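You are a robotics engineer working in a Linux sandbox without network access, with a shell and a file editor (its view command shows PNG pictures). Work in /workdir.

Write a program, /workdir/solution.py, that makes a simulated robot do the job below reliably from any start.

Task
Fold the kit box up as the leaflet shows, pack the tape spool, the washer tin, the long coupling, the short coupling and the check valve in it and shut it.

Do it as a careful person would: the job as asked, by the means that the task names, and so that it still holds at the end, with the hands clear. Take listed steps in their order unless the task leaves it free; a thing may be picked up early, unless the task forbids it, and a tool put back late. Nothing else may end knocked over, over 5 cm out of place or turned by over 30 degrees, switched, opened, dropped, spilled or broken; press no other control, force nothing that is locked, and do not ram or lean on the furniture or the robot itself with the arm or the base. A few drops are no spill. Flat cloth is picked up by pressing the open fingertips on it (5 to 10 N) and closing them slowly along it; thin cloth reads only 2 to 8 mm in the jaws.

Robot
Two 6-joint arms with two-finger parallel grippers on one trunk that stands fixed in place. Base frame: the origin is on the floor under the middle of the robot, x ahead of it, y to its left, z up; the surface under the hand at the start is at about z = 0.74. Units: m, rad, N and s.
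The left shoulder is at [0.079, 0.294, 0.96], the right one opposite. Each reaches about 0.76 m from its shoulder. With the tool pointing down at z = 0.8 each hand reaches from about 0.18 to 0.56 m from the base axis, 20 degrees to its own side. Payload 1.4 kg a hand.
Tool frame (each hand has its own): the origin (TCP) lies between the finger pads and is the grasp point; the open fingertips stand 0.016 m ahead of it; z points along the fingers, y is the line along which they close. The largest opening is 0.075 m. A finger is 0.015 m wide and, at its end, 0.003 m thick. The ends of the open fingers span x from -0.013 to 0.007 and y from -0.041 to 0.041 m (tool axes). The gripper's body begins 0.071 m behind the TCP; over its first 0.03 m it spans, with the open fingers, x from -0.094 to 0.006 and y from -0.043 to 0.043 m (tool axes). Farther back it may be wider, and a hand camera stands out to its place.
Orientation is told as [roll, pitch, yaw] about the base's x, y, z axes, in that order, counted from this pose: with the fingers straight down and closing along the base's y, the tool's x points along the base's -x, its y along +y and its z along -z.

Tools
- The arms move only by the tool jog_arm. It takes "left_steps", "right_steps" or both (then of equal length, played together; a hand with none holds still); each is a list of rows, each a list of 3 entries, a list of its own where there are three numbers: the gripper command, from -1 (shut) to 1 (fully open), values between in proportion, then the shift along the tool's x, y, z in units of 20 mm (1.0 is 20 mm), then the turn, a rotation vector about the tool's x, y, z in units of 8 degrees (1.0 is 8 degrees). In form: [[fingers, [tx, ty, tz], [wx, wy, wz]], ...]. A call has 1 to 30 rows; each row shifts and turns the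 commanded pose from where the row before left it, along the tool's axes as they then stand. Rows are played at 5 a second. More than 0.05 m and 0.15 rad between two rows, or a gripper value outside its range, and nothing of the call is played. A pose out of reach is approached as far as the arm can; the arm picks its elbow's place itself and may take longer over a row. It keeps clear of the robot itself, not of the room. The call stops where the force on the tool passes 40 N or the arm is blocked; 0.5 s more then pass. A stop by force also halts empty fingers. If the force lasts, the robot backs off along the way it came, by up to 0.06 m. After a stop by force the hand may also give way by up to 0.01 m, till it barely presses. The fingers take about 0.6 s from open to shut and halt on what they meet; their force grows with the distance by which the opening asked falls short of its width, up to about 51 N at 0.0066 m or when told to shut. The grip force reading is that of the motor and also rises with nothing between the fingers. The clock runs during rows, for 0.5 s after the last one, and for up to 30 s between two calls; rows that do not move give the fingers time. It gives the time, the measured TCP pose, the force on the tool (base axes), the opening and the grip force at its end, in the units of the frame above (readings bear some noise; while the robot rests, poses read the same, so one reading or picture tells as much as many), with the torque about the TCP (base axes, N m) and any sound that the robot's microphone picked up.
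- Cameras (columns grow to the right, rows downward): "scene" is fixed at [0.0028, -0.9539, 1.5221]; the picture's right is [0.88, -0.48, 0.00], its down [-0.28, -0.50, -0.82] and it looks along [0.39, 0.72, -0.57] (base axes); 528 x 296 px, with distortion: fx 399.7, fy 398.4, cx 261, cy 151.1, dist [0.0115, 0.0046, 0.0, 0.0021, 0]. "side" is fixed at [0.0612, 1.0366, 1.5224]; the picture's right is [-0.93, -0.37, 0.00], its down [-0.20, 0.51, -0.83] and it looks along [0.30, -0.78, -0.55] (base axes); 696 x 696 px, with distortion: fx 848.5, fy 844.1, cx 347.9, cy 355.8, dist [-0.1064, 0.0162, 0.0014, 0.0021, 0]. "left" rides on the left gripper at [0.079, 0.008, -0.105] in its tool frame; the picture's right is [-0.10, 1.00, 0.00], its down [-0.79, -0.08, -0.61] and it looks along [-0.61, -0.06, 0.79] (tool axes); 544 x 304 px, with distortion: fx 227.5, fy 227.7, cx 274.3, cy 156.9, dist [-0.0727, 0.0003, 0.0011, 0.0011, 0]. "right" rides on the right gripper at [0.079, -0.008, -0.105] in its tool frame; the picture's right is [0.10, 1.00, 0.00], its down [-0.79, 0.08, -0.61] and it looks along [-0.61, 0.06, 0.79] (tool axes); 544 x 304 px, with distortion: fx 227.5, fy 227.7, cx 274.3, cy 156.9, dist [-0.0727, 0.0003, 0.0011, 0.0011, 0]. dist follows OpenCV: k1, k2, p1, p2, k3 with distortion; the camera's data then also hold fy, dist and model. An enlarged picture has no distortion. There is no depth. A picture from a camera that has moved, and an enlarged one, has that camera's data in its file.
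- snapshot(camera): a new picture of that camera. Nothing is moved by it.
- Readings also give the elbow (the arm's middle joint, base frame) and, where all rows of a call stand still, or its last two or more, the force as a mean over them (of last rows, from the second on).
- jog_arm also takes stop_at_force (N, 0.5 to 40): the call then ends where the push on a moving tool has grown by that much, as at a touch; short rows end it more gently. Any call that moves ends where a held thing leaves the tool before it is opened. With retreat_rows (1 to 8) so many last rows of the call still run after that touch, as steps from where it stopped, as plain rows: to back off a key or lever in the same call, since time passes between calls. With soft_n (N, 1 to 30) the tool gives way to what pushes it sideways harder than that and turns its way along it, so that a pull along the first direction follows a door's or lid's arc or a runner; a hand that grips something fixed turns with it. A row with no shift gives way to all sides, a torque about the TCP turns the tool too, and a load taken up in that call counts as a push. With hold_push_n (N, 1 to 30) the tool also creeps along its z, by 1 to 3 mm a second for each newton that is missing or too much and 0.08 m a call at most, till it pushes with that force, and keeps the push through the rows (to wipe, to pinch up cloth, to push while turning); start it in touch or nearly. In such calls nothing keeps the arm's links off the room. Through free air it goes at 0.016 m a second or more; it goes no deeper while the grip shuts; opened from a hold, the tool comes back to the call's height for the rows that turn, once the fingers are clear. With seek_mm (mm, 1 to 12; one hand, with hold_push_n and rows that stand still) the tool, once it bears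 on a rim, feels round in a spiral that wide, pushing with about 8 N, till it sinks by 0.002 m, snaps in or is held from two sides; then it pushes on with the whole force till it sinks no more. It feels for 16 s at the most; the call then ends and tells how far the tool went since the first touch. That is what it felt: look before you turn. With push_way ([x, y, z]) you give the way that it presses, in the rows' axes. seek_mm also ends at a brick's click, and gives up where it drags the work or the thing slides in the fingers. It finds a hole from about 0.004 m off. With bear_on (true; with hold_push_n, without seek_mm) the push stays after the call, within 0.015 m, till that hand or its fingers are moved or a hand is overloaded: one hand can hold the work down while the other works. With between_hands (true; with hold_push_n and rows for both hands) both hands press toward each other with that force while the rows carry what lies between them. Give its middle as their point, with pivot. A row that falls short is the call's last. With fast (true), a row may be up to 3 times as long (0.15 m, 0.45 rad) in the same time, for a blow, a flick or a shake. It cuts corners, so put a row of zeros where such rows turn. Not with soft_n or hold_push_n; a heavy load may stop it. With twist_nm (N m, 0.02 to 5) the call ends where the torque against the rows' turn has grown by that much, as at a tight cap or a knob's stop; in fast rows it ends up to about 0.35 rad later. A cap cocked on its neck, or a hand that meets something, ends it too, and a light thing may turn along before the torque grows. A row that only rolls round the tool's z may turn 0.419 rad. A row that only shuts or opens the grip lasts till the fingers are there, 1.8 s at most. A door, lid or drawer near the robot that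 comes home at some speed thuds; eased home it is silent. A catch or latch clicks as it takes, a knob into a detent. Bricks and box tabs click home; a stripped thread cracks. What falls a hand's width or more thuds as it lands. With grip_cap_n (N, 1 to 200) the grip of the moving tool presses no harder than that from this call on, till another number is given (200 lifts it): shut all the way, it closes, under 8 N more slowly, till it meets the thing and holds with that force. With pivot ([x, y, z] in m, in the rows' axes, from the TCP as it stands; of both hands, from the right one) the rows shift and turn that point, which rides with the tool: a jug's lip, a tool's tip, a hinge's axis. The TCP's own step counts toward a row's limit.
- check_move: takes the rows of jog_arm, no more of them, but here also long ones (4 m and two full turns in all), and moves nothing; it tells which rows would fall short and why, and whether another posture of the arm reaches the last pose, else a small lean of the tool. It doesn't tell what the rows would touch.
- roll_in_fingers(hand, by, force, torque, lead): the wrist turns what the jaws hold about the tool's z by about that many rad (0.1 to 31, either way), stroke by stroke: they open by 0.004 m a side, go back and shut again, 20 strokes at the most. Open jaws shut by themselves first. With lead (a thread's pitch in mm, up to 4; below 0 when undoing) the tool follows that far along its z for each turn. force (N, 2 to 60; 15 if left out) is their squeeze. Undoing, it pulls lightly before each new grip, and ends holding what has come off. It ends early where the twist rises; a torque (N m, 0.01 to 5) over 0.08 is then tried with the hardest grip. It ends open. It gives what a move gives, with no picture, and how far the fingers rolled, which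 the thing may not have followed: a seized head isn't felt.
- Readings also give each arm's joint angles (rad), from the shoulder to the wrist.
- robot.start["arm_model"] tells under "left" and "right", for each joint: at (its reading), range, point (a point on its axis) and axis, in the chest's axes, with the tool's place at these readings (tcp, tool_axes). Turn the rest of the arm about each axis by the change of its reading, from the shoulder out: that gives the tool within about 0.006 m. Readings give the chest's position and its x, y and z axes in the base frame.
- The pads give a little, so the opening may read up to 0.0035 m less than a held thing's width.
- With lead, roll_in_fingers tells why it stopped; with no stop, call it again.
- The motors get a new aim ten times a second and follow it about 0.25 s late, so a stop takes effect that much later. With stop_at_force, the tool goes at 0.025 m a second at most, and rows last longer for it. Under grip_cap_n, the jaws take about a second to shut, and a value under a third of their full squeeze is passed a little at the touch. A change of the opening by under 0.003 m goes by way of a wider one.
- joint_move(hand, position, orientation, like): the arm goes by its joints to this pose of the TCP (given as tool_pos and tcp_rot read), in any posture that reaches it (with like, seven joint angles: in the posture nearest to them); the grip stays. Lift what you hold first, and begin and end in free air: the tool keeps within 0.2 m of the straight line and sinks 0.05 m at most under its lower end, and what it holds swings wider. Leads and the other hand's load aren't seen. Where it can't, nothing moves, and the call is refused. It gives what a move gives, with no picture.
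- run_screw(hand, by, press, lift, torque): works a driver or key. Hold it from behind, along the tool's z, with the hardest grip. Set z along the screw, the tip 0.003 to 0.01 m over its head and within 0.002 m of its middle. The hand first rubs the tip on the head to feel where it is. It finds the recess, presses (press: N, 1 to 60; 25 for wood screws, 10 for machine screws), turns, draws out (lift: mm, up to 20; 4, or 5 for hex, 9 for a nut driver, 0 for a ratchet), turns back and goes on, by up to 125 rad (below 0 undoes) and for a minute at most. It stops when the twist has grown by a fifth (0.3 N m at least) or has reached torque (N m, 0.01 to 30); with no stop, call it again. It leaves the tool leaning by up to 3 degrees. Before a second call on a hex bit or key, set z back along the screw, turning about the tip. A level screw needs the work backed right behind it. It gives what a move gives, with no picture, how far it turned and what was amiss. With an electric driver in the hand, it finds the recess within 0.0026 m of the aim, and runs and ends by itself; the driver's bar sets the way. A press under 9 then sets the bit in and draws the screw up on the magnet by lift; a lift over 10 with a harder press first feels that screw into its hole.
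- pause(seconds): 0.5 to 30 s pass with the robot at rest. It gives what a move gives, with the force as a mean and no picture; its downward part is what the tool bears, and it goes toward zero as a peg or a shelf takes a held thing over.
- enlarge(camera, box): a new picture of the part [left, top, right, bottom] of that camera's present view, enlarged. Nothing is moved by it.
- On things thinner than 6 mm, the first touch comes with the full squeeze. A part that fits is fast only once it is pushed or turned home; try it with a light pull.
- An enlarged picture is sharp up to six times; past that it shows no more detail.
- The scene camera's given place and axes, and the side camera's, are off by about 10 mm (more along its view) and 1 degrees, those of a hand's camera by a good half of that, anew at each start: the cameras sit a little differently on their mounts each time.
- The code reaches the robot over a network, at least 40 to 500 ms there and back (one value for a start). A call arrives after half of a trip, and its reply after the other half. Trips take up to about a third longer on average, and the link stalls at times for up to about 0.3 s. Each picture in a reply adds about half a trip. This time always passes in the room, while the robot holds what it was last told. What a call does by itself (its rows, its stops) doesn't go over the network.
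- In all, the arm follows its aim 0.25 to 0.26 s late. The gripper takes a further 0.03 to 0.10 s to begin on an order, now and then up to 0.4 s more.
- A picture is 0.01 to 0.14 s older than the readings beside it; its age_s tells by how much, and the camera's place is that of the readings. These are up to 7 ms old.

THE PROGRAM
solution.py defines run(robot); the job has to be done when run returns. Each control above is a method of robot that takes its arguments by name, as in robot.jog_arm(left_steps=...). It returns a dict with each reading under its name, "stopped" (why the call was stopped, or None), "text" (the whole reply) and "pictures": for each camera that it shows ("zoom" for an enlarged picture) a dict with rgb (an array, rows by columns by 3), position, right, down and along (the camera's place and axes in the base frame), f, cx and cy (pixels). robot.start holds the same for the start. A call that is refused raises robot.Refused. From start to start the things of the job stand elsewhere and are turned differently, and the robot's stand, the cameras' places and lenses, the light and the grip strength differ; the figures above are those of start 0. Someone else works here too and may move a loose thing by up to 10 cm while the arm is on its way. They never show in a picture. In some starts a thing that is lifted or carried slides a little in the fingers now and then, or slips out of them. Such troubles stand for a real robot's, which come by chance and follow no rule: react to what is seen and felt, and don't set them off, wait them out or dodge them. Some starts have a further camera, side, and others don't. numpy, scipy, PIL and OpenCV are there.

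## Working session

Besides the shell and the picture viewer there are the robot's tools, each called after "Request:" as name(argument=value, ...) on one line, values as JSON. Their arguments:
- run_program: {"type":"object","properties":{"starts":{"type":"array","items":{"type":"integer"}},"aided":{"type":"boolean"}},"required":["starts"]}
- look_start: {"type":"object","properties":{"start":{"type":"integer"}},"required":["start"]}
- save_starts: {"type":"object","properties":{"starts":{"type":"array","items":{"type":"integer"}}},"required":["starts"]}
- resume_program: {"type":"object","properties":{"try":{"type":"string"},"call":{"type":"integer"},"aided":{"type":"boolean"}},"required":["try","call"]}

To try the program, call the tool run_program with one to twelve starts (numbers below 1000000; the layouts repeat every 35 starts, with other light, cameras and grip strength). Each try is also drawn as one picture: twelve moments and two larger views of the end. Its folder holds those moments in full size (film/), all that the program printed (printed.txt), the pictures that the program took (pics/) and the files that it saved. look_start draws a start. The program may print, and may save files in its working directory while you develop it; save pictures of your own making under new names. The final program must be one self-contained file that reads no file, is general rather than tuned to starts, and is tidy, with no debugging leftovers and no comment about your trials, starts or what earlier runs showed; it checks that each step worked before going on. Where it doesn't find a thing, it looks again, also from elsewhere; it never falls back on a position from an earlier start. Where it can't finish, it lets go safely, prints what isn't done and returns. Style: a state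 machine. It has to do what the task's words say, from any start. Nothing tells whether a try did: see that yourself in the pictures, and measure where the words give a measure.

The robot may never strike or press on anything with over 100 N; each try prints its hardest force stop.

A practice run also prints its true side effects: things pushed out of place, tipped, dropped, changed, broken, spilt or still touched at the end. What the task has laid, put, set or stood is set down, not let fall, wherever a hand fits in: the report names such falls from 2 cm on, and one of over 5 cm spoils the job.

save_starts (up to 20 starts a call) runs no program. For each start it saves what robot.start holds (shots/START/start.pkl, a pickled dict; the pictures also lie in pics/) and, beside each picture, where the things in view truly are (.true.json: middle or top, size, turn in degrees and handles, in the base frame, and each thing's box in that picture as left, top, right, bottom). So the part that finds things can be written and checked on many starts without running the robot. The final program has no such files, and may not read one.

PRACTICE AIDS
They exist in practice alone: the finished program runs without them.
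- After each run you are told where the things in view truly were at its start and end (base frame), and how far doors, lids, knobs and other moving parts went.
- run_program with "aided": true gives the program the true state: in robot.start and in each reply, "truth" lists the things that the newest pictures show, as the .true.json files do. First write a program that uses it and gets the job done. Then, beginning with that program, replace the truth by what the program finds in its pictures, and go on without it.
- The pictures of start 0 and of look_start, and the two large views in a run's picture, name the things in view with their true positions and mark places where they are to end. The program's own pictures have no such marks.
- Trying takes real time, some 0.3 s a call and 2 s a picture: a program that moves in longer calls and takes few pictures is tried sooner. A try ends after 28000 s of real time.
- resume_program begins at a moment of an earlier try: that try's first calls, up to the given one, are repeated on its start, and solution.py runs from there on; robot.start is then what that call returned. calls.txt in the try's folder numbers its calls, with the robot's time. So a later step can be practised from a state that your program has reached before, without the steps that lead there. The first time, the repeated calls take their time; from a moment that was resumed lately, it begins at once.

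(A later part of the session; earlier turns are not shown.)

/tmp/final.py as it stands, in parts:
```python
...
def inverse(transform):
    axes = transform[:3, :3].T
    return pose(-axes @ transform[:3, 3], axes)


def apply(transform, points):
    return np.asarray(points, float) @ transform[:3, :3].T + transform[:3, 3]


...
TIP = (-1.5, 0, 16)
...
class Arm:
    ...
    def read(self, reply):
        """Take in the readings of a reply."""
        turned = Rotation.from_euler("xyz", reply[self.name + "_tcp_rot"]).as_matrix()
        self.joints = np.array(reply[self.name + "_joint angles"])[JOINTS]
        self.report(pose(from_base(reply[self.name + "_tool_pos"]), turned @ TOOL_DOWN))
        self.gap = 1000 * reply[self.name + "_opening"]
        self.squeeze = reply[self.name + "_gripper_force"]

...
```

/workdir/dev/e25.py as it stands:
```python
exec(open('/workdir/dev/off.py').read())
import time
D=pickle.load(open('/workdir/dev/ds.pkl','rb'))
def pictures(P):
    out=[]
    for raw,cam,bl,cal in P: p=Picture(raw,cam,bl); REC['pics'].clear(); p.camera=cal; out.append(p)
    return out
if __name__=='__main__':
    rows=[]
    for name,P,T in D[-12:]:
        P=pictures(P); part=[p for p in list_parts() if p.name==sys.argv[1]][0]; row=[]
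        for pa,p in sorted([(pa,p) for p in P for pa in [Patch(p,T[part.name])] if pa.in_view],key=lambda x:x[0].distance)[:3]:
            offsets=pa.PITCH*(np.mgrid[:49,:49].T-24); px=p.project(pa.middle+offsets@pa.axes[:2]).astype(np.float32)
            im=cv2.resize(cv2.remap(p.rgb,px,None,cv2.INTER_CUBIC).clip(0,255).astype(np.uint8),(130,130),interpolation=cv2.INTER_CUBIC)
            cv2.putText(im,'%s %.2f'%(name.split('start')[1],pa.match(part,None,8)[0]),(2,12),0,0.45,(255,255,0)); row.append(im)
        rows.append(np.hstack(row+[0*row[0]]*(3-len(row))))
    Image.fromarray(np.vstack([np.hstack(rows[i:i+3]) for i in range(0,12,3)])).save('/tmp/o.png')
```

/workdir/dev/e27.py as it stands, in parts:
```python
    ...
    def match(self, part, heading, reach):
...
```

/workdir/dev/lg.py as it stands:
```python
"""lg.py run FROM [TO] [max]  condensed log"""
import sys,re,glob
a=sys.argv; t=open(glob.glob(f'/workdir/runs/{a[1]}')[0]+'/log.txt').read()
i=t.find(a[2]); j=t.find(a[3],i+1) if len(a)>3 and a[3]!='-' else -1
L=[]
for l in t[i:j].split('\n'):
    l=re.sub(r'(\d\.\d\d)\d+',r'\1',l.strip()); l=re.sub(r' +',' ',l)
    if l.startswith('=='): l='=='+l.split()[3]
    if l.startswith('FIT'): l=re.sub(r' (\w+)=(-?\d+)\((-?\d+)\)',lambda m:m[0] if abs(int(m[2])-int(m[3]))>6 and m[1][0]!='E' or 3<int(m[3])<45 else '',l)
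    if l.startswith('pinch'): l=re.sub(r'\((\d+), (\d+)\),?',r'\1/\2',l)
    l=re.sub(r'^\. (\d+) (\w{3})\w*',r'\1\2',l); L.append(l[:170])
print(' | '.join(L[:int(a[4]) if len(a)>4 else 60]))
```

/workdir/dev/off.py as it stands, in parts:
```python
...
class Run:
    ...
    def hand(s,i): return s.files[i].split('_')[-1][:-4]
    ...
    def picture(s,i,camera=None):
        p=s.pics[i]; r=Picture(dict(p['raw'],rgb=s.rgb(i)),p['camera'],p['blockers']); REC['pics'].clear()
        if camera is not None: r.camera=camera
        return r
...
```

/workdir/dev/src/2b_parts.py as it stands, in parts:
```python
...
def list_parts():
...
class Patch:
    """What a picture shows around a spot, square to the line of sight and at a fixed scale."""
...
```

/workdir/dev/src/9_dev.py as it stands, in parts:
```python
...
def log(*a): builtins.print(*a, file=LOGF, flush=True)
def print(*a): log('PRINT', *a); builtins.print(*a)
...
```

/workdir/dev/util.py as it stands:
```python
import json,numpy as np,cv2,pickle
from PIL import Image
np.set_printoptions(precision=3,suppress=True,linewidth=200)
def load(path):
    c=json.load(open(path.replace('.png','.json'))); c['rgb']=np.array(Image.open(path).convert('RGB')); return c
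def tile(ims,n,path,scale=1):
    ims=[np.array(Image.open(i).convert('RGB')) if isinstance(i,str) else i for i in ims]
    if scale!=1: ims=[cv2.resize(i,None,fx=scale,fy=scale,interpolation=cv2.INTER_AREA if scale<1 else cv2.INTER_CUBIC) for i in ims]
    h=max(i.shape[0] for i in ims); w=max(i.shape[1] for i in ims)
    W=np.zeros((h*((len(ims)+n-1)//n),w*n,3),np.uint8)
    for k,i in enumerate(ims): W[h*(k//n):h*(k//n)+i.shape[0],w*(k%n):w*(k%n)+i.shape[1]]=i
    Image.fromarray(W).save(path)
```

```bash
cd /workdir; python dev/lg.py 077_start74 '== SURVEY' - 26; echo; python dev/lg.py 077_start89 '== FOLD_LID' 'PRINT While shutting' 200 | sed 's/| part [^|]*//g; s/| close-up[^|]*//g; s/| grip[^|]*//g; s/| inside[^|]*//g; s/| \(tuck\|down\) [^|]*//g' | cut -c1-2600; ls runs/077_start74/pics | sed -n 24,32p
```

```text
==0 | 1go_ x=431 y=-2 yaw=2 | misfits 1.4 12 24 [1.6 1.7 1.7 1.7] | edge 242 0.09 | found long coupling 0.88 [ 536. -214.] None | found tape spool 0.86 [654. 382.] None | found short coupling 0.85 [ 513. -326.] None | found check valve 0.73 [ 434. -265.] None | found washer tin 0.66 [336. 354.] None | ==52 | close-up washer tin 0.48 [335.9 353.4] | PRINT While clearing room to fold: the washer tin can't be made out. | ==114 | FIT#0 0.96 429.5 -3.1 1.7 (431 -2 2) | PRINT While clearing room to fold: a part is nowhere to be seen. | ==178 | FIT#1 0.95 429.5 -3.2 1.8 (431 -2 2) | PRINT While clearing room to fold: a part is nowhere to be seen. | ==242 | FIT#2 0.96 429.5 -3.0 1.8 (431 -2 2) | PRINT While clearing room to fold: a part is nowhere to be seen. | ==306 | FIT#3 0.95 429.7 -3.1 1.8 (431 -2 2) | PRINT While clearing room to fold: a part is nowhere to be seen. | ==370 | FIT#4 0.96 429.7 -3.1 1.8 (431 -2 2)

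==482 | 491pus Wn=57 | 492pus Wn=68 | raised ('wing', -1) (64.58, 33.73) | raised ('wing', -1) (66.22, 33.33) | 494pus Wn=85 | raised ('wing', -1) (86.65, 34.07) | 495pus Wn=172 | pressed ('wing', -1) 169.88 37.96 | 496pus Wn=92 | 501pus Wf=68 | 502pus Wf=84 | raised ('wing', 1) (75.95, 28.20) | 503pus Wf=172 | pressed ('wing', 1) 168.48 27.85 | 504pus Wf=93 | 510pus flap=61 | 511pus flap=71 | raised flap (66.94, 32.31) | 512pus flap=99 | pressed flap 103.69 33.51 | 513pus flap=51 | FIT#32 0.90 384.9 -38.0 -0.8 (387 -39 -1) | ==518 | ==518 | 522car y=-37 | 523car back=28 x=388 y=11 yaw=2 | 524car top=75 inner=105 x=383 y=-38 yaw=0 | 525car y=-36 | TEXT 526 carry_by_wall ["left hand out of reach, approached as far as the arm can: row 1 (row 1: the arm can't take that pose from this posture; short by 0"] | PRINT While creasing the back wall: a move fell short. | ==532 | 533tak lid=3 | FIT#33 0.87 381.5 -34.3 0.1 (383 -36 0) top=84(74) inner=95(105) back=15(28) | ==537 | 548tra back=14 | 556tra x=390 | ==556 | ==568 | 578tra x=388 y=-38 | ==578 | ==588 | 604tra x=390 | ==604 | ==604 | FIT#34 0.88 387.4 -37.2 1.0 (390 -39 1) top=84(74) inner=95(105) back=14(13) | ==611 | 617rai lid=33 | 618rai front=83 top=51 inner=78 lid=31 | 619rai front=73 top=46 inner=64 lid=62 y=-32 | 620tuc front=51 EnF=86 | 621tuc lid=67 flap=54 EfF=86 | 622tuc back=90 EnB=90 EfB=90 | 625tuc flap=51 | 626tuc lid=64 | before tuck 24.37 [ -0.3 -113.2 74.3] [-0.8 84.9 36.8] | 629tuc flap=54 | 630tuc flap=62 x=392 | 631tuc top=48 flap=69 | 632tuc front=56 top=50 inner=67 lid=62 flap=84 y=-35 | 633tuc flap=95 y=-37 | 635tuc front=59 flap=104 EnF=89 | 636tuc front=65 flap=113 EnF=96 EfF=95 y=-45 | 637tuc lid=66 flap=120 | 638tuc inner=69 | 640tuc top=48 inner=71 | 641tuc top=45 inner=75 back=87 lid=74 | 642tuc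 EfF=93 | 643tuc top=43 inner=77 | 644tuc top=41 inner=80 EnF=94 | 647tuc front=57 top=46 inner=75 lid=76 flap=101 EnF=88 EfF=88 | 648tuc front=49 inner=64 lid=80 flap=59 | 649tuc front=36 top=53 inner=74 lid=90 flap=13 | 650tuc flap=9 | pressed [ -1.5 -57.1 59.2] | 651tuc top=46 inner=64 back=74 lid=57 flap=34 | 652tuc front=41 lid=53 EnF=83 | 653tak Sn=87 | FIT#35 0.68 396.5 -71.6 -1.4 (393 -45 -1) front=94(41) top=84(46) inner=95(64) back=25(74) lid=79(53) flap=55(34) Sn=78(87) | 
023_left.png
026_left.json
026_left.png
029_left.json
029_left.png
031_left.json
031_left.png
034_left.json
034_left.png
```

```bash
cd /workdir && for d in runs/070_* runs/074_* runs/077_*; do echo -n "${d: -3}: "; grep -E "^    \. .*top=" $d/log.txt | sed -E 's/^ +\. [0-9]+ (...).*top=([0-9-]+).*/\1\2/' | tr '\n' ' ' | sed -E 's/^(rol[0-9]+ )*(rol[0-9]+)/\2/' | cut -c1-50| tr '\n' '|'; done; echo; python - <<'EOF'
import sys; sys.path.insert(0,'/workdir/dev')
from util import *
import glob
f=sorted(glob.glob('/workdir/runs/077_start74/pics/*.png'),key=lambda s:int(s.split('/')[-1].split('_')[0]))
f=[x for x in f if int(x.split('/')[-1].split('_')[0])>0]
print(f[0],f[24]); tile([np.array(Image.open(x).convert('RGB')) for x in (f[0],f[24])],2,'/tmp/o.png',1)
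EOF
```

```text
t35: rol80 pre84 car80 car78 |t37: rol80 pre84 car82 |t38: rol80 pre84 car86 car84 |t39: rol80 pre84 car81 car79 |t41: rol80 pre84 car81 car78 |t42: rol80 pre85 car82 car80 |t48: rol80 pre84 car82 |t51: rol80 pre84 car82 |t52: rol80 pre85 car82 car80 |t53: rol80 pre84 car79 |t54: rol80 pre85 car87 car78 tuc84 tuc86 |rt7: rol80 pre84 car82 |t36: rol80 pre84 |t40: rol80 pre84 car80 car78 |t43: rol80 pre85 car80 car78 |t44: rol80 pre84 car81 car79 |t45: rol80 pre85 car81 |t46: rol80 pre84 car78 |t47: rol80 pre84 car82 car80 |t49: rol80 pre84 car80 |t50: rol80 pre84 car81 |t70: rol80 pre84 car81 car79 |t77: rol80 pre85 rai82 tuc85 |t88: rol80 pre85 car81 car79 |106: rol80 pre83 car80 car78 pre84 |117: rol80 pre84 car82 pre85 |120: rol80 pre84 car82 car80 pre84 |t72: rol80 pre83 car87 car78 pre84 |t73: rol80 pre84 |t74: t76: rol80 pre83 car80 car78 pre83 |t81: rol80 pre83 car80 pre84 |t83: rol80 pre84 |t86: rol81 pre84 car81 pre84 |t87: rol80 pre84 car81 car79 pre84 |t89: rol79 pre82 car75 rai51 rai46 tuc48 tuc50 tuc48 tu|
/workdir/runs/077_start74/pics/005_left.png /workdir/runs/077_start74/pics/071_left.png
```

View /tmp/o.png

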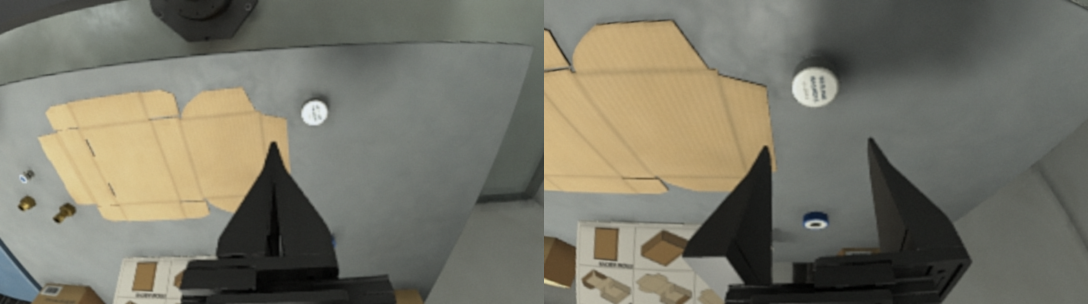

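```bash
cd /workdir && cat dev/off.py | head -40; python - <<'EOF'
import glob,re,collections,numpy as np
C=collections.defaultdict(list); F=collections.defaultdict(list)
for d in sorted(glob.glob('/workdir/runs/06[6-9]*')+glob.glob('/workdir/runs/07*')):
    try: t=open(d+'/log.txt').read()
    except: continue
    for n,s in re.findall(r'close-up (\w+ \w+) (\S+)',t): C[n].append(float(s))
    for n,s in re.findall(r'found (\w+ \w+) (\S+)',t): F[n].append(float(s))
for n in C: print(n,'close',len(C[n]),np.sort(C[n])[:9].round(2),np.median(C[n]),'| found',len(F[n]),np.sort(F[n])[:6].round(2),np.median(F[n]))
EOF
grep -l "find_parts" dev/e*.py
```

```text
"""offline access to recorded runs, with the present sources"""
import os,sys,glob,pickle,json
sys.path.insert(0,'/workdir/dev')
from PIL import Image
from util import tile
os.makedirs('/tmp/off',exist_ok=True); os.chdir('/tmp/off'); STATE=None; STOP=None
exec(''.join(open(f).read() for f in sorted(glob.glob('/workdir/dev/src/*.py'))))
os.chdir('/workdir'); np.set_printoptions(legacy='1.25')
class Run:
    def __init__(s,d):
        s.d=d=glob.glob(f'/workdir/runs/{d}')[0]; s.rec=loads(open(d+'/rec.pkl','rb').read()); s.pics=s.rec['pics']; s.calls=s.rec['calls']; s.job=s.rec['job']
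        f=[x for x in sorted(glob.glob(d+'/pics/*.png'),key=lambda x:int(x.split('/')[-1].split('_')[0])) if '/000_' not in x and ('left' in x.split('/')[-1] or 'right' in x.split('/')[-1])]
        s.files=f[len(f)-len(s.pics):]
    def hand(s,i): return s.files[i].split('_')[-1][:-4]
    def rgb(s,i): return np.array(Image.open(s.files[i]).convert('RGB'))
    def picture(s,i,camera=None):
        p=s.pics[i]; r=Picture(dict(p['raw'],rgb=s.rgb(i)),p['camera'],p['blockers']); REC['pics'].clear()
        if camera is not None: r.camera=camera
        return r
def draw(p,box=None,camera=None):
    im=np.clip(p.rgb,0,255).astype(np.uint8); im[~p.valid]=im[~p.valid]//2+np.uint8([0,0,70])
    if box is not None:
        for T,(n,o) in zip(box.panel_poses(),PANELS): cv2.polylines(im,[np.int32(16*p.project(apply(T,o),camera))],True,(255,0,0),1,cv2.LINE_AA,4)
    return im
def tips(R,ns,hands=None,box=None):
    """believed fingertip (box axes) against the wanted one"""
    for c in R.calls:
        if c['n'] in ns and c['name']=='jog_arm':
            fits=[f for f in R.rec['fits'] if R.calls[R.pics[f['pics'][-1]]['call']]['n']<=c['n']]
            b=box or (fits[-1]['box'] if fits else R.job.box); out=[]
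            for a in R.job.driver.arms:
                if a.name+'_steps' in c['args'] and (hands is None or a.name in hands):
                    a=copy.copy(a); a.heading=c['arms'][a.name]['heading']; a.read(c['r']); W=a.true_pose(c['arms'][a.name]['wanted'])
                    w=b.local(apply(W,TIP)); out+=[a.name[0],w.round(),'err',(b.local(apply(a.tool,TIP))-w).round(1),'F',(c['arms'][a.name]['wrench'][:3]@b.transform[:3,:3]).round(1),'w',round(a.gap,1)]
            print(c['n'],c['by'][:9],*out)
long coupling close 81 [-1.    0.69  0.71  0.71  0.71  0.72  0.72  0.72  0.72] 0.82 | found 61 [0.63 0.67 0.7  0.7  0.71 0.72] 0.88
short coupling close 423 [-1. -1. -1. -1. -1. -1. -1. -1. -1.] 0.31 | found 423 [0.5 0.5 0.5 0.5 0.5 0.5] 0.55
tape spool close 102 [-1.   -1.   -0.74  0.61  0.64  0.72  0.72  0.73  0.74] 0.87 | found 63 [0.7  0.72 0.72 0.75 0.75 0.77] 0.86
check valve close 121 [-1.   -1.   -1.   -1.   -0.69 -0.47 -0.4  -0.37 -0.17] 0.51 | found 87 [0.31 0.33 0.36 0.36 0.36 0.37] 0.62
washer tin close 98 [-1.   -0.83  0.48  0.53  0.54  0.56  0.56  0.57  0.57] 0.83 | found 75 [0.61 0.66 0.76 0.77 0.78 0.78] 0.87
dev/e27.py
```

```bash
cd /workdir && cat > dev/e40.py <<'EOF'
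"""close-up scores of true parts and of empty places"""
exec(open('/workdir/dev/off.py').read())
from multiprocessing import Pool
def one(d):
    R=Run(d.split('/')[-1]); out=[]; rng=np.random.default_rng(0); n=0
    for i,p in enumerate(R.pics):
        if R.calls[p['call']]['by']!='see_close' or n>16: continue
        n+=1; pic=R.picture(i); parts=list_parts()
        if any(q.name not in p['truth'] for q in parts): continue
        T={q.name:1000*np.array(p['truth'][q.name]['centre']) for q in parts}
        arm=[a for a in R.job.driver.arms if a.name==R.hand(i)][0]; tip=apply(pic.camera@inverse(arm.mount),TIP)[:2]
        q=min(parts,key=lambda q:np.linalg.norm(T[q.name][:2]-tip)); t=T[q.name]
        if np.linalg.norm(t[:2]-tip)<55 and abs(t[2]-740-q.length/2)<1.6:
            pa=Patch(pic,t[:2]+rng.normal(0,2,2))
            if pa.in_view: s,pl=pa.match(q,None,25); out.append((q.name,1,s,np.linalg.norm(pl-t[:2]),d[14:],i))
        for k in range(3):
            pl=tip+rng.uniform(-60,60,2)
            if min(np.linalg.norm(pl-t[:2]) for t in T.values())>50:
                pa=Patch(pic,pl)
                if pa.in_view: out+=[(q.name,0,pa.match(q,None,25)[0],0,d[14:],i) for q in parts]
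    return out
ds=[d for p in ('065','066','067','070','074','077') for d in sorted(glob.glob(f'/workdir/runs/{p}_*')) if os.path.exists(d+'/rec.pkl')]
cv2.setNumThreads(1)
def safe(d):
    try: return one(d)
    except Exception as e: return []
with Pool(8) as P: rows=sum(P.map(safe,ds),[])
for q in list_parts():
    a=sorted(r for r in rows if r[0]==q.name and r[1]); b=np.sort([r[2] for r in rows if r[0]==q.name and not r[1]])
    print(q.name,len(a),'low',*[f'{r[2]:.2f}' for r in a[:8]],f'med {a[len(a)//2][2]:.2f} err {max(r[3] for r in a):.1f} | empty',len(b),*[f'{x:.2f}' for x in b[-4:]],[r[4:] for r in a[:3]])
EOF
nproc; time python dev/e40.py; cat dev/e27.py | head -30
```

```text
2
tape spool 78 low 0.64 0.64 0.71 0.71 0.71 0.72 0.74 0.75 med 0.87 err 3.3 | empty 329 -0.50 -0.49 -0.45 -0.00 [('070_start51', 23), ('077_start86', 23), ('074_start40', 82)]
washer tin 73 low 0.49 0.53 0.53 0.56 0.57 0.57 0.58 0.64 med 0.84 err 29.6 | empty 329 0.60 0.81 0.85 0.87 [('077_start74', 24), ('077_start87', 25), ('070_start35', 95)]
check valve 75 low 0.33 0.33 0.34 0.36 0.36 0.38 0.38 0.40 med 0.56 err 17.7 | empty 329 0.22 0.27 0.27 0.34 [('077_start120', 86), ('070_start51', 81), ('070_start51', 24)]
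short coupling 68 low 0.67 0.68 0.71 0.71 0.74 0.74 0.75 0.76 med 0.87 err 4.5 | empty 329 0.10 0.18 0.31 0.40 [('070_start51', 25), ('077_start86', 25), ('070_start7', 89)]
long coupling 62 low 0.68 0.71 0.71 0.72 0.72 0.72 0.72 0.73 med 0.83 err 4.2 | empty 329 0.07 0.11 0.30 0.36 [('077_start120', 88), ('074_start40', 25), ('070_start51', 83)]
import sys; __name__='x'
exec(open('/workdir/dev/e25.py').read())
src=open('/workdir/dev/src/2b_parts.py').read(); src=src[src.index('def find_parts'):src.index('    found, taken = {}')]+'    return checked\n'; exec(src.replace('find_parts','cands'))
if sys.argv[1]=='ls':
    def render(self, part, heading):
        turned = np.eye(3) if heading is None else spin(UP, heading) @ spin((0, 1, 0), 90)
        faces_us = turned[:, 2] @ self.axes[2] < 0
        circle = np.c_[np.transpose(cos_sin(np.arange(0, 360, 15))), np.zeros(24)]
        canvas = np.zeros((219, 219, 4), np.float32)
        for radius, bottom, top, side, end in part.shape[::1 if faces_us else -1]:
            rims = [radius * circle + UP * (z - part.length / 2) for z in (bottom, top)]
            for points, colour, kind in ((np.vstack(rims), side,(1,0)), (rims[int(faces_us)], end,(0,1))):
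                seen = points @ turned.T @ self.axes.T
                pixels = 109 + 3 * seen[:, :2] / self.PITCH / (1 + seen[:, 2:] / self.distance)
                tone = tones(np.minimum(1.6 * self.level * np.array(colour), 255)) - self.ground
                cv2.fillConvexPoly(canvas, cv2.convexHull(np.int32(pixels.round())), (*tone.tolist(), *kind))
        b,w,s,e = cv2.split(cv2.resize(canvas, (73, 73), interpolation=cv2.INTER_AREA))
        pixel = self.distance / Picture.FOCAL / self.PITCH
        B=lambda a,k:cv2.GaussianBlur(a, (0, 0), k * pixel)
        return cv2.merge([B(b,.8),B(w,1.4)]), s+e, (B(s,.8),B(e,.8))
    def match(self, part, heading, reach):
        total=lambda image,kernel: cv2.matchTemplate(image, kernel, cv2.TM_CCORR)
        looks,cover,faces=self.render(part,heading)
        around = cv2.dilate(np.float32(cover > 0.3), disc(15))
        gain = 2 * total(self.excess, looks) - total(self.valid, (looks ** 2).sum(axis=2))
        for face,(lo,hi) in zip(faces,((-.2,.6),(-.25,.25))):
            size=(face**2).sum()+1; r=total(self.excess[...,0],face)-(looks[...,0]*face).sum(); a=np.clip(r/size,lo,hi); gain+=0.85*(2*a*r-a*a*size)
        share= gain / total((self.excess ** 2).sum(axis=2) + 0.001, around)
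        shifts = self.PITCH * (np.mgrid[:len(share), :len(share)].T - len(share) // 2)
        share[np.linalg.norm(shifts, axis=2) > reach] = -1
real	0m19.541s
user	0m37.398s
sys	0m0.879s
```

```bash
cd /workdir; wc -l dev/src/*; cat dev/src/2b_parts.py
```

```text
   487 dev/src/1_motion.py
   373 dev/src/2_vision.py
   202 dev/src/2b_parts.py
   803 dev/src/3_job.py
   261 dev/src/4_states.py
    84 dev/src/9_dev.py
  2210 total
# ---------------------------------------------------------------- the parts

WHITE, GREY, DARK = [(level,) * 3 for level in (0.96, 0.4, 0.26)]
BLUE, DEEP_BLUE, PALE_BLUE = (0.3, 0.45, 0.67), (0.13, 0.22, 0.35), (0.42, 0.56, 0.74)
NICKEL, DULL_NICKEL = (1.12, 1.08, 1.04), (0.36, 0.34, 0.32)
BRASS, DULL_BRASS, BORE = (0.68, 0.55, 0.33), (0.28, 0.23, 0.13), (0.16, 0.12, 0.06)
# How bright white looks on a part's side and on its end, relative to the ground.
LIGHTINGS = [(1.35, 1.35), (2, 2), (3, 1.5)]
HEADINGS = (None, *range(0, 360, 30))


class Part:
    """A round part to be packed, and where it was last seen.

    Its shape is a stack of (radius, bottom, top, colour of the side, colour of the end).
    """

    def __init__(self, name, shape, grip_height, slot, least_match):
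        self.name, self.shape, self.slot, self.least_match = name, shape, slot, least_match
        self.radius, self.length = shape[0][0], shape[-1][2]
        self.upright_grip_height = grip_height
        self.place = None
        self.heading = None         # of its axis, if it lies on its side
        self.sure = False           # whether it was seen clearly
        self.misses = []            # (place, whether upright) of where it has since proved not to be
        self.packed = False
        self.tries = 0

    @property
    def height(self):
        return self.length if self.heading is None else 2 * self.radius

    @property
    def extent(self):
        return self.radius if self.heading is None else np.hypot(self.radius, self.length / 2)

    @property
    def grip_height(self):
        return self.upright_grip_height if self.heading is None else 3

    def lose(self):
        self.misses.append((self.place, self.heading is None))
        self.place = None

    def doubt(self, place, heading):
        """How much speaks against a sighting. A part topples only near where it went missing."""
        doubt = 0.15 * sum(np.linalg.norm(place - miss) < 20 and upright == (heading is None)
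                           for miss, upright in self.misses)
        if heading is None:
            return doubt
        return doubt + 0.06 + np.linalg.norm(place - self.misses[0][0]) / 2000 if self.misses else 1


def list_parts():
    def coupling(length):
        return [(15.3, 0, 13, DULL_BRASS, BRASS), (9, 13, length, BRASS, BRASS),
                (6, length, length, BORE, BORE)]

    return [Part("tape spool", [(25, 0, 17, DEEP_BLUE, BLUE), (21.5, 17, 17, WHITE, WHITE),
                                (10.6, 17, 17, DARK, DARK)], 3, (-42, -20), 0.55),
            Part("washer tin", [(21, 0, 20, GREY, WHITE)], 4, (40, -22), 0.6),
            Part("check valve", [(10, 0, 24, DULL_NICKEL, NICKEL), (5.8, 24, 24, PALE_BLUE, PALE_BLUE)],
                 6, (-46, 36), 0.3),
            Part("short coupling", coupling(29), 2, (45, 34), 0.5),
            Part("long coupling", coupling(43), 2, (-2, 30), 0.5)]


def disc(size):
    return cv2.getStructuringElement(cv2.MORPH_ELLIPSE, (size, size))


def tones(rgb):
    """Brightness and warmth, on a scale that the strength of the light only shifts."""
    return np.log(np.float32(rgb) + 15) @ np.float32([[0.35, 1], [0.35, 0], [0, -1]])


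class Patch:
    """What a picture shows around a spot, square to the line of sight and at a fixed scale."""

    PITCH, SIZE = 1.25, 121

    def __init__(self, picture, spot):
        self.eye, self.middle = picture.camera[:3, 3], np.r_[spot[:2], 15]
        self.distance = np.linalg.norm(self.middle - self.eye)
        ahead = (self.middle - self.eye) / self.distance
        across = np.cross(picture.camera[:3, 1], ahead)
        across /= np.linalg.norm(across)
        self.axes = np.array([across, np.cross(ahead, across), ahead])
        offsets = self.PITCH * (np.mgrid[:self.SIZE, :self.SIZE].T - self.SIZE // 2)
        pixels = picture.project(self.middle + offsets @ self.axes[:2]).astype(np.float32)
        valid, card = (cv2.remap(mask.view(np.uint8), pixels, None, cv2.INTER_NEAREST)
                       for mask in (picture.valid, picture.cardness > 0))
        self.in_view = valid[45:-45, 45:-45].mean() > 0.8
        if self.in_view:
            inner = np.s_[25:-25, 25:-25]
            if card[inner].sum() < 0.5 * valid[inner].sum():    # on the table: leave the card out
                sheet = cv2.dilate(cv2.erode(card | 1 - valid, disc(39)), disc(47))
                valid[(sheet & cv2.dilate(card, disc(5))) > 0] = 0
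            self.valid = np.float32(valid)
            rgb = cv2.remap(picture.rgb, pixels, None, cv2.INTER_LINEAR)
            ground = np.median(np.vstack([rgb[inner][valid[inner] > 0], rgb[0, :1]]), axis=0)
            self.level, self.ground = ground[2], tones(ground)
            self.excess = (tones(rgb) - self.ground) * self.valid[..., None]

    def render(self, part, heading, lighting):
        """Tones and cover of the part as it would look in the middle of the patch."""
        turned = np.eye(3) if heading is None else spin(UP, heading) @ spin((0, 1, 0), 90)
        faces_us = turned[:, 2] @ self.axes[2] < 0
        circle = np.c_[np.transpose(cos_sin(np.arange(0, 360, 15))), np.zeros(24)]
        canvas = np.zeros((219, 219, 3), np.float32)
        for radius, bottom, top, side, end in part.shape[::1 if faces_us else -1]:
            rims = [radius * circle + UP * (z - part.length / 2) for z in (bottom, top)]
            for points, colour, white in zip((np.vstack(rims), rims[int(faces_us)]), (side, end), lighting):
                seen = points @ turned.T @ self.axes.T
                pixels = 109 + 3 * seen[:, :2] / self.PITCH / (1 + seen[:, 2:] / self.distance)
                tone = tones(np.minimum(white * self.level * np.array(colour), 255)) - self.ground
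                cv2.fillConvexPoly(canvas, cv2.convexHull(np.int32(pixels.round())), (*tone.tolist(), 1))
        brightness, warmth, cover = cv2.split(cv2.resize(canvas, (73, 73), interpolation=cv2.INTER_AREA))
        pixel = self.distance / Picture.FOCAL / self.PITCH
        return cv2.merge([cv2.GaussianBlur(brightness, (0, 0), 0.8 * pixel),
                          cv2.GaussianBlur(warmth, (0, 0), 1.4 * pixel)]), cover

    def match(self, part, heading, reach):
        """The share of the local contrast that the part explains, and its best place."""
        def total(image, kernel):
            return cv2.matchTemplate(image, kernel, cv2.TM_CCORR)

        def explained(lighting):
            looks, cover = self.render(part, heading, lighting)
            around = cv2.dilate(np.float32(cover > 0.3), disc(15))
            gain = 2 * total(self.excess, looks) - total(self.valid, (looks ** 2).sum(axis=2))
            return gain / total((self.excess ** 2).sum(axis=2) + 0.001, around)

        share = np.max([explained(lighting) for lighting in LIGHTINGS], axis=0)
        shifts = self.PITCH * (np.mgrid[:len(share), :len(share)].T - len(share) // 2)
        share[np.linalg.norm(shifts, axis=2) > reach] = -1
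        weights = np.maximum(share - share.max() + 0.05, 0)[..., None]
        sight = self.middle + (shifts * weights).sum(axis=(0, 1)) / weights.sum() @ self.axes[:2] - self.eye
        height = part.length / 2 if heading is None else part.radius
        return share.max(), (self.eye + sight * (height - self.eye[2]) / sight[2])[:2]


def odd_spots(picture):
    """Places on the table where something small stands out from its surroundings."""
    cell = 3
    xs, ys = np.arange(150, 830, cell), np.arange(-660, 660, cell)
    valid = picture.overhead(picture.valid, xs, ys, 15) > 0.99
    rgb = picture.overhead(picture.rgb, xs, ys, 15).clip(0, 255)
    rgb[~valid] = np.median(picture.rgb[picture.valid], axis=0)
    contrast = np.linalg.norm(tones(rgb) - tones(cv2.medianBlur(rgb.astype(np.uint8), 35)), axis=2)
    contrast = cv2.GaussianBlur(np.minimum(contrast, 0.6), (0, 0), 3.5)
    peaks = (contrast == cv2.dilate(contrast, np.ones((9, 9), np.uint8))) & (contrast > 0.06)
    return [np.array([xs[row], ys[column]]) for row, column in np.argwhere(peaks)]


def find_parts(pictures, parts, taken=()):
    """Sightings {part: (place, heading, whether sure)} that hold up in all pictures of the place."""
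    def near(first, second, distance):
        return np.linalg.norm(first - second) < distance

    guesses = []
    for picture in pictures:
        for patch in (Patch(picture, spot) for spot in odd_spots(picture)):
            if patch.in_view and patch.distance < 650:
                guesses += [(*patch.match(part, heading, 30), part, heading)
                            for part in parts for heading in HEADINGS
                            if part.doubt(patch.middle[:2], heading) < 0.35]
    checked = []
    for score, place, part, heading in sorted(guesses, key=lambda guess: -guess[0]):
        if score > 0.3 and not any(part is old[2] and near(place, old[1], 15) for old in checked):
            patches = [patch for patch in (Patch(picture, place) for picture in pictures) if patch.in_view]
            if patches:
                scores, places = map(np.array, zip(*(patch.match(part, heading, 8) for patch in patches)))
                weights = np.array([patch.distance ** -3 for patch in patches])
                checked.append((np.average(scores.clip(0), weights=weights) - part.doubt(place, heading),
                                np.average(places, 0, weights * scores.clip(0.01)), part, heading))
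    found, taken = {}, list(taken)
    for score, place, part, heading in sorted(checked, key=lambda guess: -guess[0]):
        if (score > part.least_match and part not in found and (np.abs(place) < (790, 625)).all()
                and not any(near(place, other, 20) for other in taken)):
            log('  found', part.name, round(score, 2), place.round(), heading)
            found[part] = place, heading, score > 0.5
            taken.append(place)
    return found


def find_table_edge(pictures):
    """The x of the table's near edge: the line along y at which the pictures change most."""
    xs, ys = np.arange(170, 350, 2), np.arange(-450, 450, 4)
    strength, seen = np.zeros(len(xs) - 4), np.zeros(len(xs) - 4)
    for picture in pictures:
        bare = picture.overhead(picture.valid & (picture.cardness < 0), xs, ys, 0) > 0.99
        bare = cv2.erode(bare.astype(np.uint8), np.ones((9, 5), np.uint8))[2:-2]
        shades = np.log(picture.overhead(picture.rgb, xs, ys, 0) + 10) @ [[0, -2], [1, 4], [0, -2]]
        change = np.clip(shades[4:] - shades[:-4], -0.15, 0.15) * bare[..., None]
        strength += np.linalg.norm(change.sum(axis=1), axis=1)
        seen += bare.sum(axis=1)
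    strength /= seen + 150
    log('  edge', xs[2 + strength.argmax()], round(strength.max(), 3))
    return xs[2 + strength.argmax()] if strength.max() > 0.04 else xs[0]
```

```bash
cd /workdir; cat dev/src/4_states.py
```

```text
# ---------------------------------------------------------------- the job

# Presses, as (angle, force) on the way. The ears resist the side walls until they have bent.
FIRST_WALL_PRESS = [(90, 4), (110, 4), (125, 6), (140, 7), (150, 10), (160, 16), (160, 24)]
WALL_PRESS = [(90, 1.5), (110, 3), (125, 5), (140, 7), (150, 10), (160, 16), (160, 24)]
WING_PRESS = [(90, 4), (110, 4.5), (125, 5.5), (140, 6), (170, 7), (170, 10)]
FLAP_PRESS = [(90, 4), (105, 4.5)]       # leaves the flap springy enough to hold the lid shut
STARTED = 19                            # the angle from which a fingertip can raise a panel
ROLLED = dict(front=90, top=85, inner=95)
SHUT = dict(back=88, lid=93, flap=87)
SPRUNG_OPEN = [dict(back=50, lid=5, flap=55), dict(back=55, lid=45, flap=55), dict(back=88, lid=55, flap=55)]


class State(enum.Enum):
    """The steps of the job in their order, each with the tries that it may take."""

    SURVEY = "finding the box and the parts", 3
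    CLEAR = "clearing room to fold", 16
    CREASE_SIDES = "creasing the side walls", 20
    FOLD_SIDES = "standing the side walls up", 9
    FOLD_EARS = "folding the ears in", 6
    CREASE_FRONT = "creasing the front wall", 5
    ROLL_FRONT = "rolling the front wall over", 4
    CREASE_LID = "creasing the lid's wings and flap", 26
    FOLD_LID = "standing the lid's wings and flap up", 6
    CREASE_BACK = "creasing the back wall", 5
    PACK = "packing the parts", 18
    CHECK = "checking the contents", 5
    SHUT = "shutting the lid", 5
    PRESS_HOME = "pressing the front wall home", 3
    DONE = "", 0


class Job(Packer):
    """The state machine. Each state's method does one piece of work and names the next state."""

    disturbed = False

    def on_survey(self):
        self.survey()
        return State.CLEAR

    def on_clear(self):
        if not self.find_lost_parts():
            raise Setback("a part is nowhere to be seen")
        in_the_way = [part for part in self.parts if self.is_in_the_way(part)]
        if in_the_way:
            self.transfer(max(in_the_way, key=lambda part: abs(part.place[1]) - part.place[0]), self.parking_place)
            return State.CLEAR
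        self.look()
        return State.CREASE_SIDES

    def crease_and_look(self, name, *pinch):
        expected = 0.65 * self.box.angles[name] + 15
        self.unsure = {name: (0, expected + 15)}
        if self.crease(*pinch):
            self.box.angles[name] = expected
        self.look()

    def on_crease_sides(self):
        if self.box.angles["side", NEAR] < STARTED:
            self.bring(-125, least_x=max(378, self.table_edge + 154), tolerance=22)
            self.crease_and_look(("side", NEAR), self.front, (-142.2, 0), (1, 0), 90, 8, 73)
        elif self.box.angles["side", FAR] < STARTED:
            self.bring(-120, most_x=412)
            self.crease_and_look(("side", FAR), self.front, (142.2, -20), (-1, 0), 90, 8, 73)
        else:
            return State.FOLD_SIDES
        return State.CREASE_SIDES

    def on_fold_sides(self):
        low = [name for name in SIDES if self.box.angles[name] < 85]
        if not low:
            return State.FOLD_EARS
        if min(self.box.angles[name] for name in low) < 10:
            return State.CREASE_SIDES
        self.bring(-110, least_x=374, tolerance=28)
        with self.holding_down(self.rear, (-10, 58), 21):
            for name in low:
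                self.unsure |= {name: (0, 110)} | {ear: (-50, 30) for ear in EARS if ear[1] == name[1]}
                fresh, far = self.box.angles[name] < 70, name[1] == FAR
                presses = [FIRST_WALL_PRESS] * int(fresh) + [WALL_PRESS] * (2 if far or not fresh else 1)
                self.push_over(self.front, name, -50, 42 if far else 38, (90, 5, 3 * far), presses)
                self.box.angles[name] = 88
        self.look()
        return State.FOLD_SIDES

    def on_fold_ears(self):
        out = [name for name in EARS if self.box.angles[name] < 55]
        if not out:
            return State.CREASE_FRONT
        self.bring(-10)
        for sy, arm in ((-1, self.front), (1, self.rear)):
            if any(name[2] == sy for name in out):
                self.go_home(arm)
                with self.holding_down(self.driver.other(arm), (0, -112 * sy), 13):
                    for name in out:
                        if name[2] == sy:
                            self.unsure[name] = -50, 90
                            self.fold_ear(arm, name)
        self.look()
        return State.FOLD_EARS

    def on_crease_front(self):
        if self.box.angles["front"] > 14:
            return State.ROLL_FRONT
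        self.bring(-25, tolerance=35)
        self.unsure = {"front": (0, 45)}
        self.carry_by_wall(self.usual_place(-40), tipping=55)
        self.box.angles["front"] = 21
        self.look()
        return State.CREASE_FRONT

    def on_roll_front(self):
        self.bring(-40)
        self.unsure = {"front": (10, 100)}
        self.mishaps = [dict(front=50, top=0, inner=0), dict(front=52, top=56, inner=61), ROLLED]
        with self.holding_down(self.rear, (-10, 45), 20):
            self.roll_front_wall()
        self.box.angles.update(ROLLED)
        self.look()
        if self.box.angles["front"] < 80:
            raise Setback("the front wall has sprung back")
        self.press_wall_top()
        return State.CREASE_LID

    def on_crease_lid(self):
        if self.box.angles["wing", NEAR] < STARTED:
            self.bring(-40, least_x=max(372, self.table_edge + 146), tolerance=25)
            self.crease_and_look(("wing", NEAR), self.rear, (-130, 214), (1, 0), -90, 0, 65)
        elif self.box.angles["wing", FAR] < STARTED:
            self.bring(-40, tolerance=25)
            self.crease_and_look(("wing", FAR), self.rear, (130, 214), (-1, 0), -90, 12, 65)
        elif self.box.angles["flap"] < STARTED:
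            self.bring(-40, tolerance=25)
            self.crease_and_look("flap", self.rear, (15, 313.3), (0, -1), 0, 0, 65)
        else:
            return State.FOLD_LID
        return State.CREASE_LID

    def on_fold_lid(self):
        low = [name for name in LID_RIMS if self.box.angles[name] < (46 if name == "flap" else 87)]
        if not low:
            return State.CREASE_BACK
        if min(self.box.angles[name] for name in low) < 10:
            return State.CREASE_LID
        self.bring(-40, tolerance=25)
        with self.holding_down(self.front, (0, 142), 21):
            for name in low:
                self.unsure[name] = 0, 110
                if name == "flap":
                    self.push_over(self.rear, name, 0, 30, (0, 10), [FLAP_PRESS])
                else:
                    self.push_over(self.rear, name, 219, 30, (-90, 22), [WING_PRESS])
                self.box.angles[name] = 56 if name == "flap" else 93
        self.look()
        return State.FOLD_LID

    def on_crease_back(self):
        if self.box.angles["back"] > 7:
            return State.PACK
        self.bring(-25, tolerance=25)
        self.unsure = {"back": (0, 40)}
        self.carry_by_wall(self.usual_place(-35), tipping=-54)
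        self.box.angles["back"] = 17
        self.look()
        return State.CREASE_BACK

    def on_pack(self):
        waiting = [part for part in self.parts if not part.packed]
        if not waiting:
            return State.CHECK
        part = min(waiting, key=lambda part: part.tries // 3)
        part.tries += 1
        self.transfer(part, self.packing_place)
        return State.PACK

    def on_check(self):
        if not all(part.packed for part in self.parts):
            return State.PACK
        for part in self.missing_inside():
            try:
                self.approach(part)
            except Setback as setback:
                print(f"While checking the contents: {setback}.")
            part.packed = part.place is not None and self.is_inside(part, part.place, -25)
        self.look()
        return State.SHUT if all(part.packed for part in self.parts) else State.PACK

    def on_shut(self):
        if self.box.lid_angle > 170:
            return State.PRESS_HOME
        if self.box.lid_angle < 100:
            self.bring(-45, tolerance=25)
        self.unsure = {"lid": (0, 95), "back": (0, 95)}
        self.mishaps = [*SPRUNG_OPEN, SHUT]
        self.raise_lid()
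        self.tuck_flap()
        self.box.angles.update(SHUT)
        self.look()
        if self.box.lid_angle < 170:
            raise Setback("the lid has sprung open")
        return State.PRESS_HOME

    def on_press_home(self):
        self.unsure = {"lid": (0, 95), "back": (0, 95)}
        self.mishaps = SPRUNG_OPEN
        self.press_wall_top()
        self.look()
        return State.DONE if self.box.lid_angle > 170 else State.SHUT

    def let_go(self):
        """Stop pressing, set down what a hand holds, open the fingers and lift both hands."""
        def insist(arm, aims):
            for attempt in range(6):
                arm.relax()
                with contextlib.suppress(Setback):
                    return self.driver.go(arm, *aims(attempt), stride=12, grip=FULL_GRIP)

        def raised(tool, attempt):
            upright = (0.5, 0, 1)[attempt % 3]
            way = upright * UP - (1 - upright) * tool[:3, 2]
            return Aim(clear_of_trunk(pose(max(0, 110 - tool[2, 3]) * way) @ tool))

        for arm in self.driver.arms:
            insist(arm, lambda _: [Aim(arm.tool)])
        for arm in self.driver.arms:
            if arm.gap > 14 and arm.squeeze > 8 and not arm.opening:
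                insist(arm, lambda _: [Aim(pose(min(0, 6 - apply(arm.tool, TIP)[2]) * UP) @ arm.tool)])
            opening = min(FULL_OPENING, arm.gap + 20 * (arm.gap > 1))
            insist(arm, lambda _: [Aim(arm.tool, opening=opening)] * 3)
            insist(arm, lambda attempt: [raised(arm.tool, attempt)])

    def step(self, state):
        """Run one state; after a setback, let go, stay in it and begin with a look."""
        try:
            if self.disturbed:
                self.look()
                self.disturbed = False
            return getattr(self, "on_" + state.name.lower())()
        except Setback as setback:
            print(f"While {state.value[0]}: {setback}.")
        self.let_go()
        self.disturbed = state is not State.SURVEY
        return state

    def work(self, state=State.SURVEY):
        tries = dict.fromkeys(State, 0)
        while tries[state] < state.value[1]:
            tries[state] += 1
            state = self.step(state)
        with contextlib.suppress(Setback):
            for arm in self.driver.arms:
                self.go_home(arm)
        left = list(State)[list(State).index(state):-1]
        print("Not done: " + "; ".join(step.value[0] for step in left) + "." if left
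              else "The box is folded, packed and shut.")


def run(robot):
    Job(robot).work()
```

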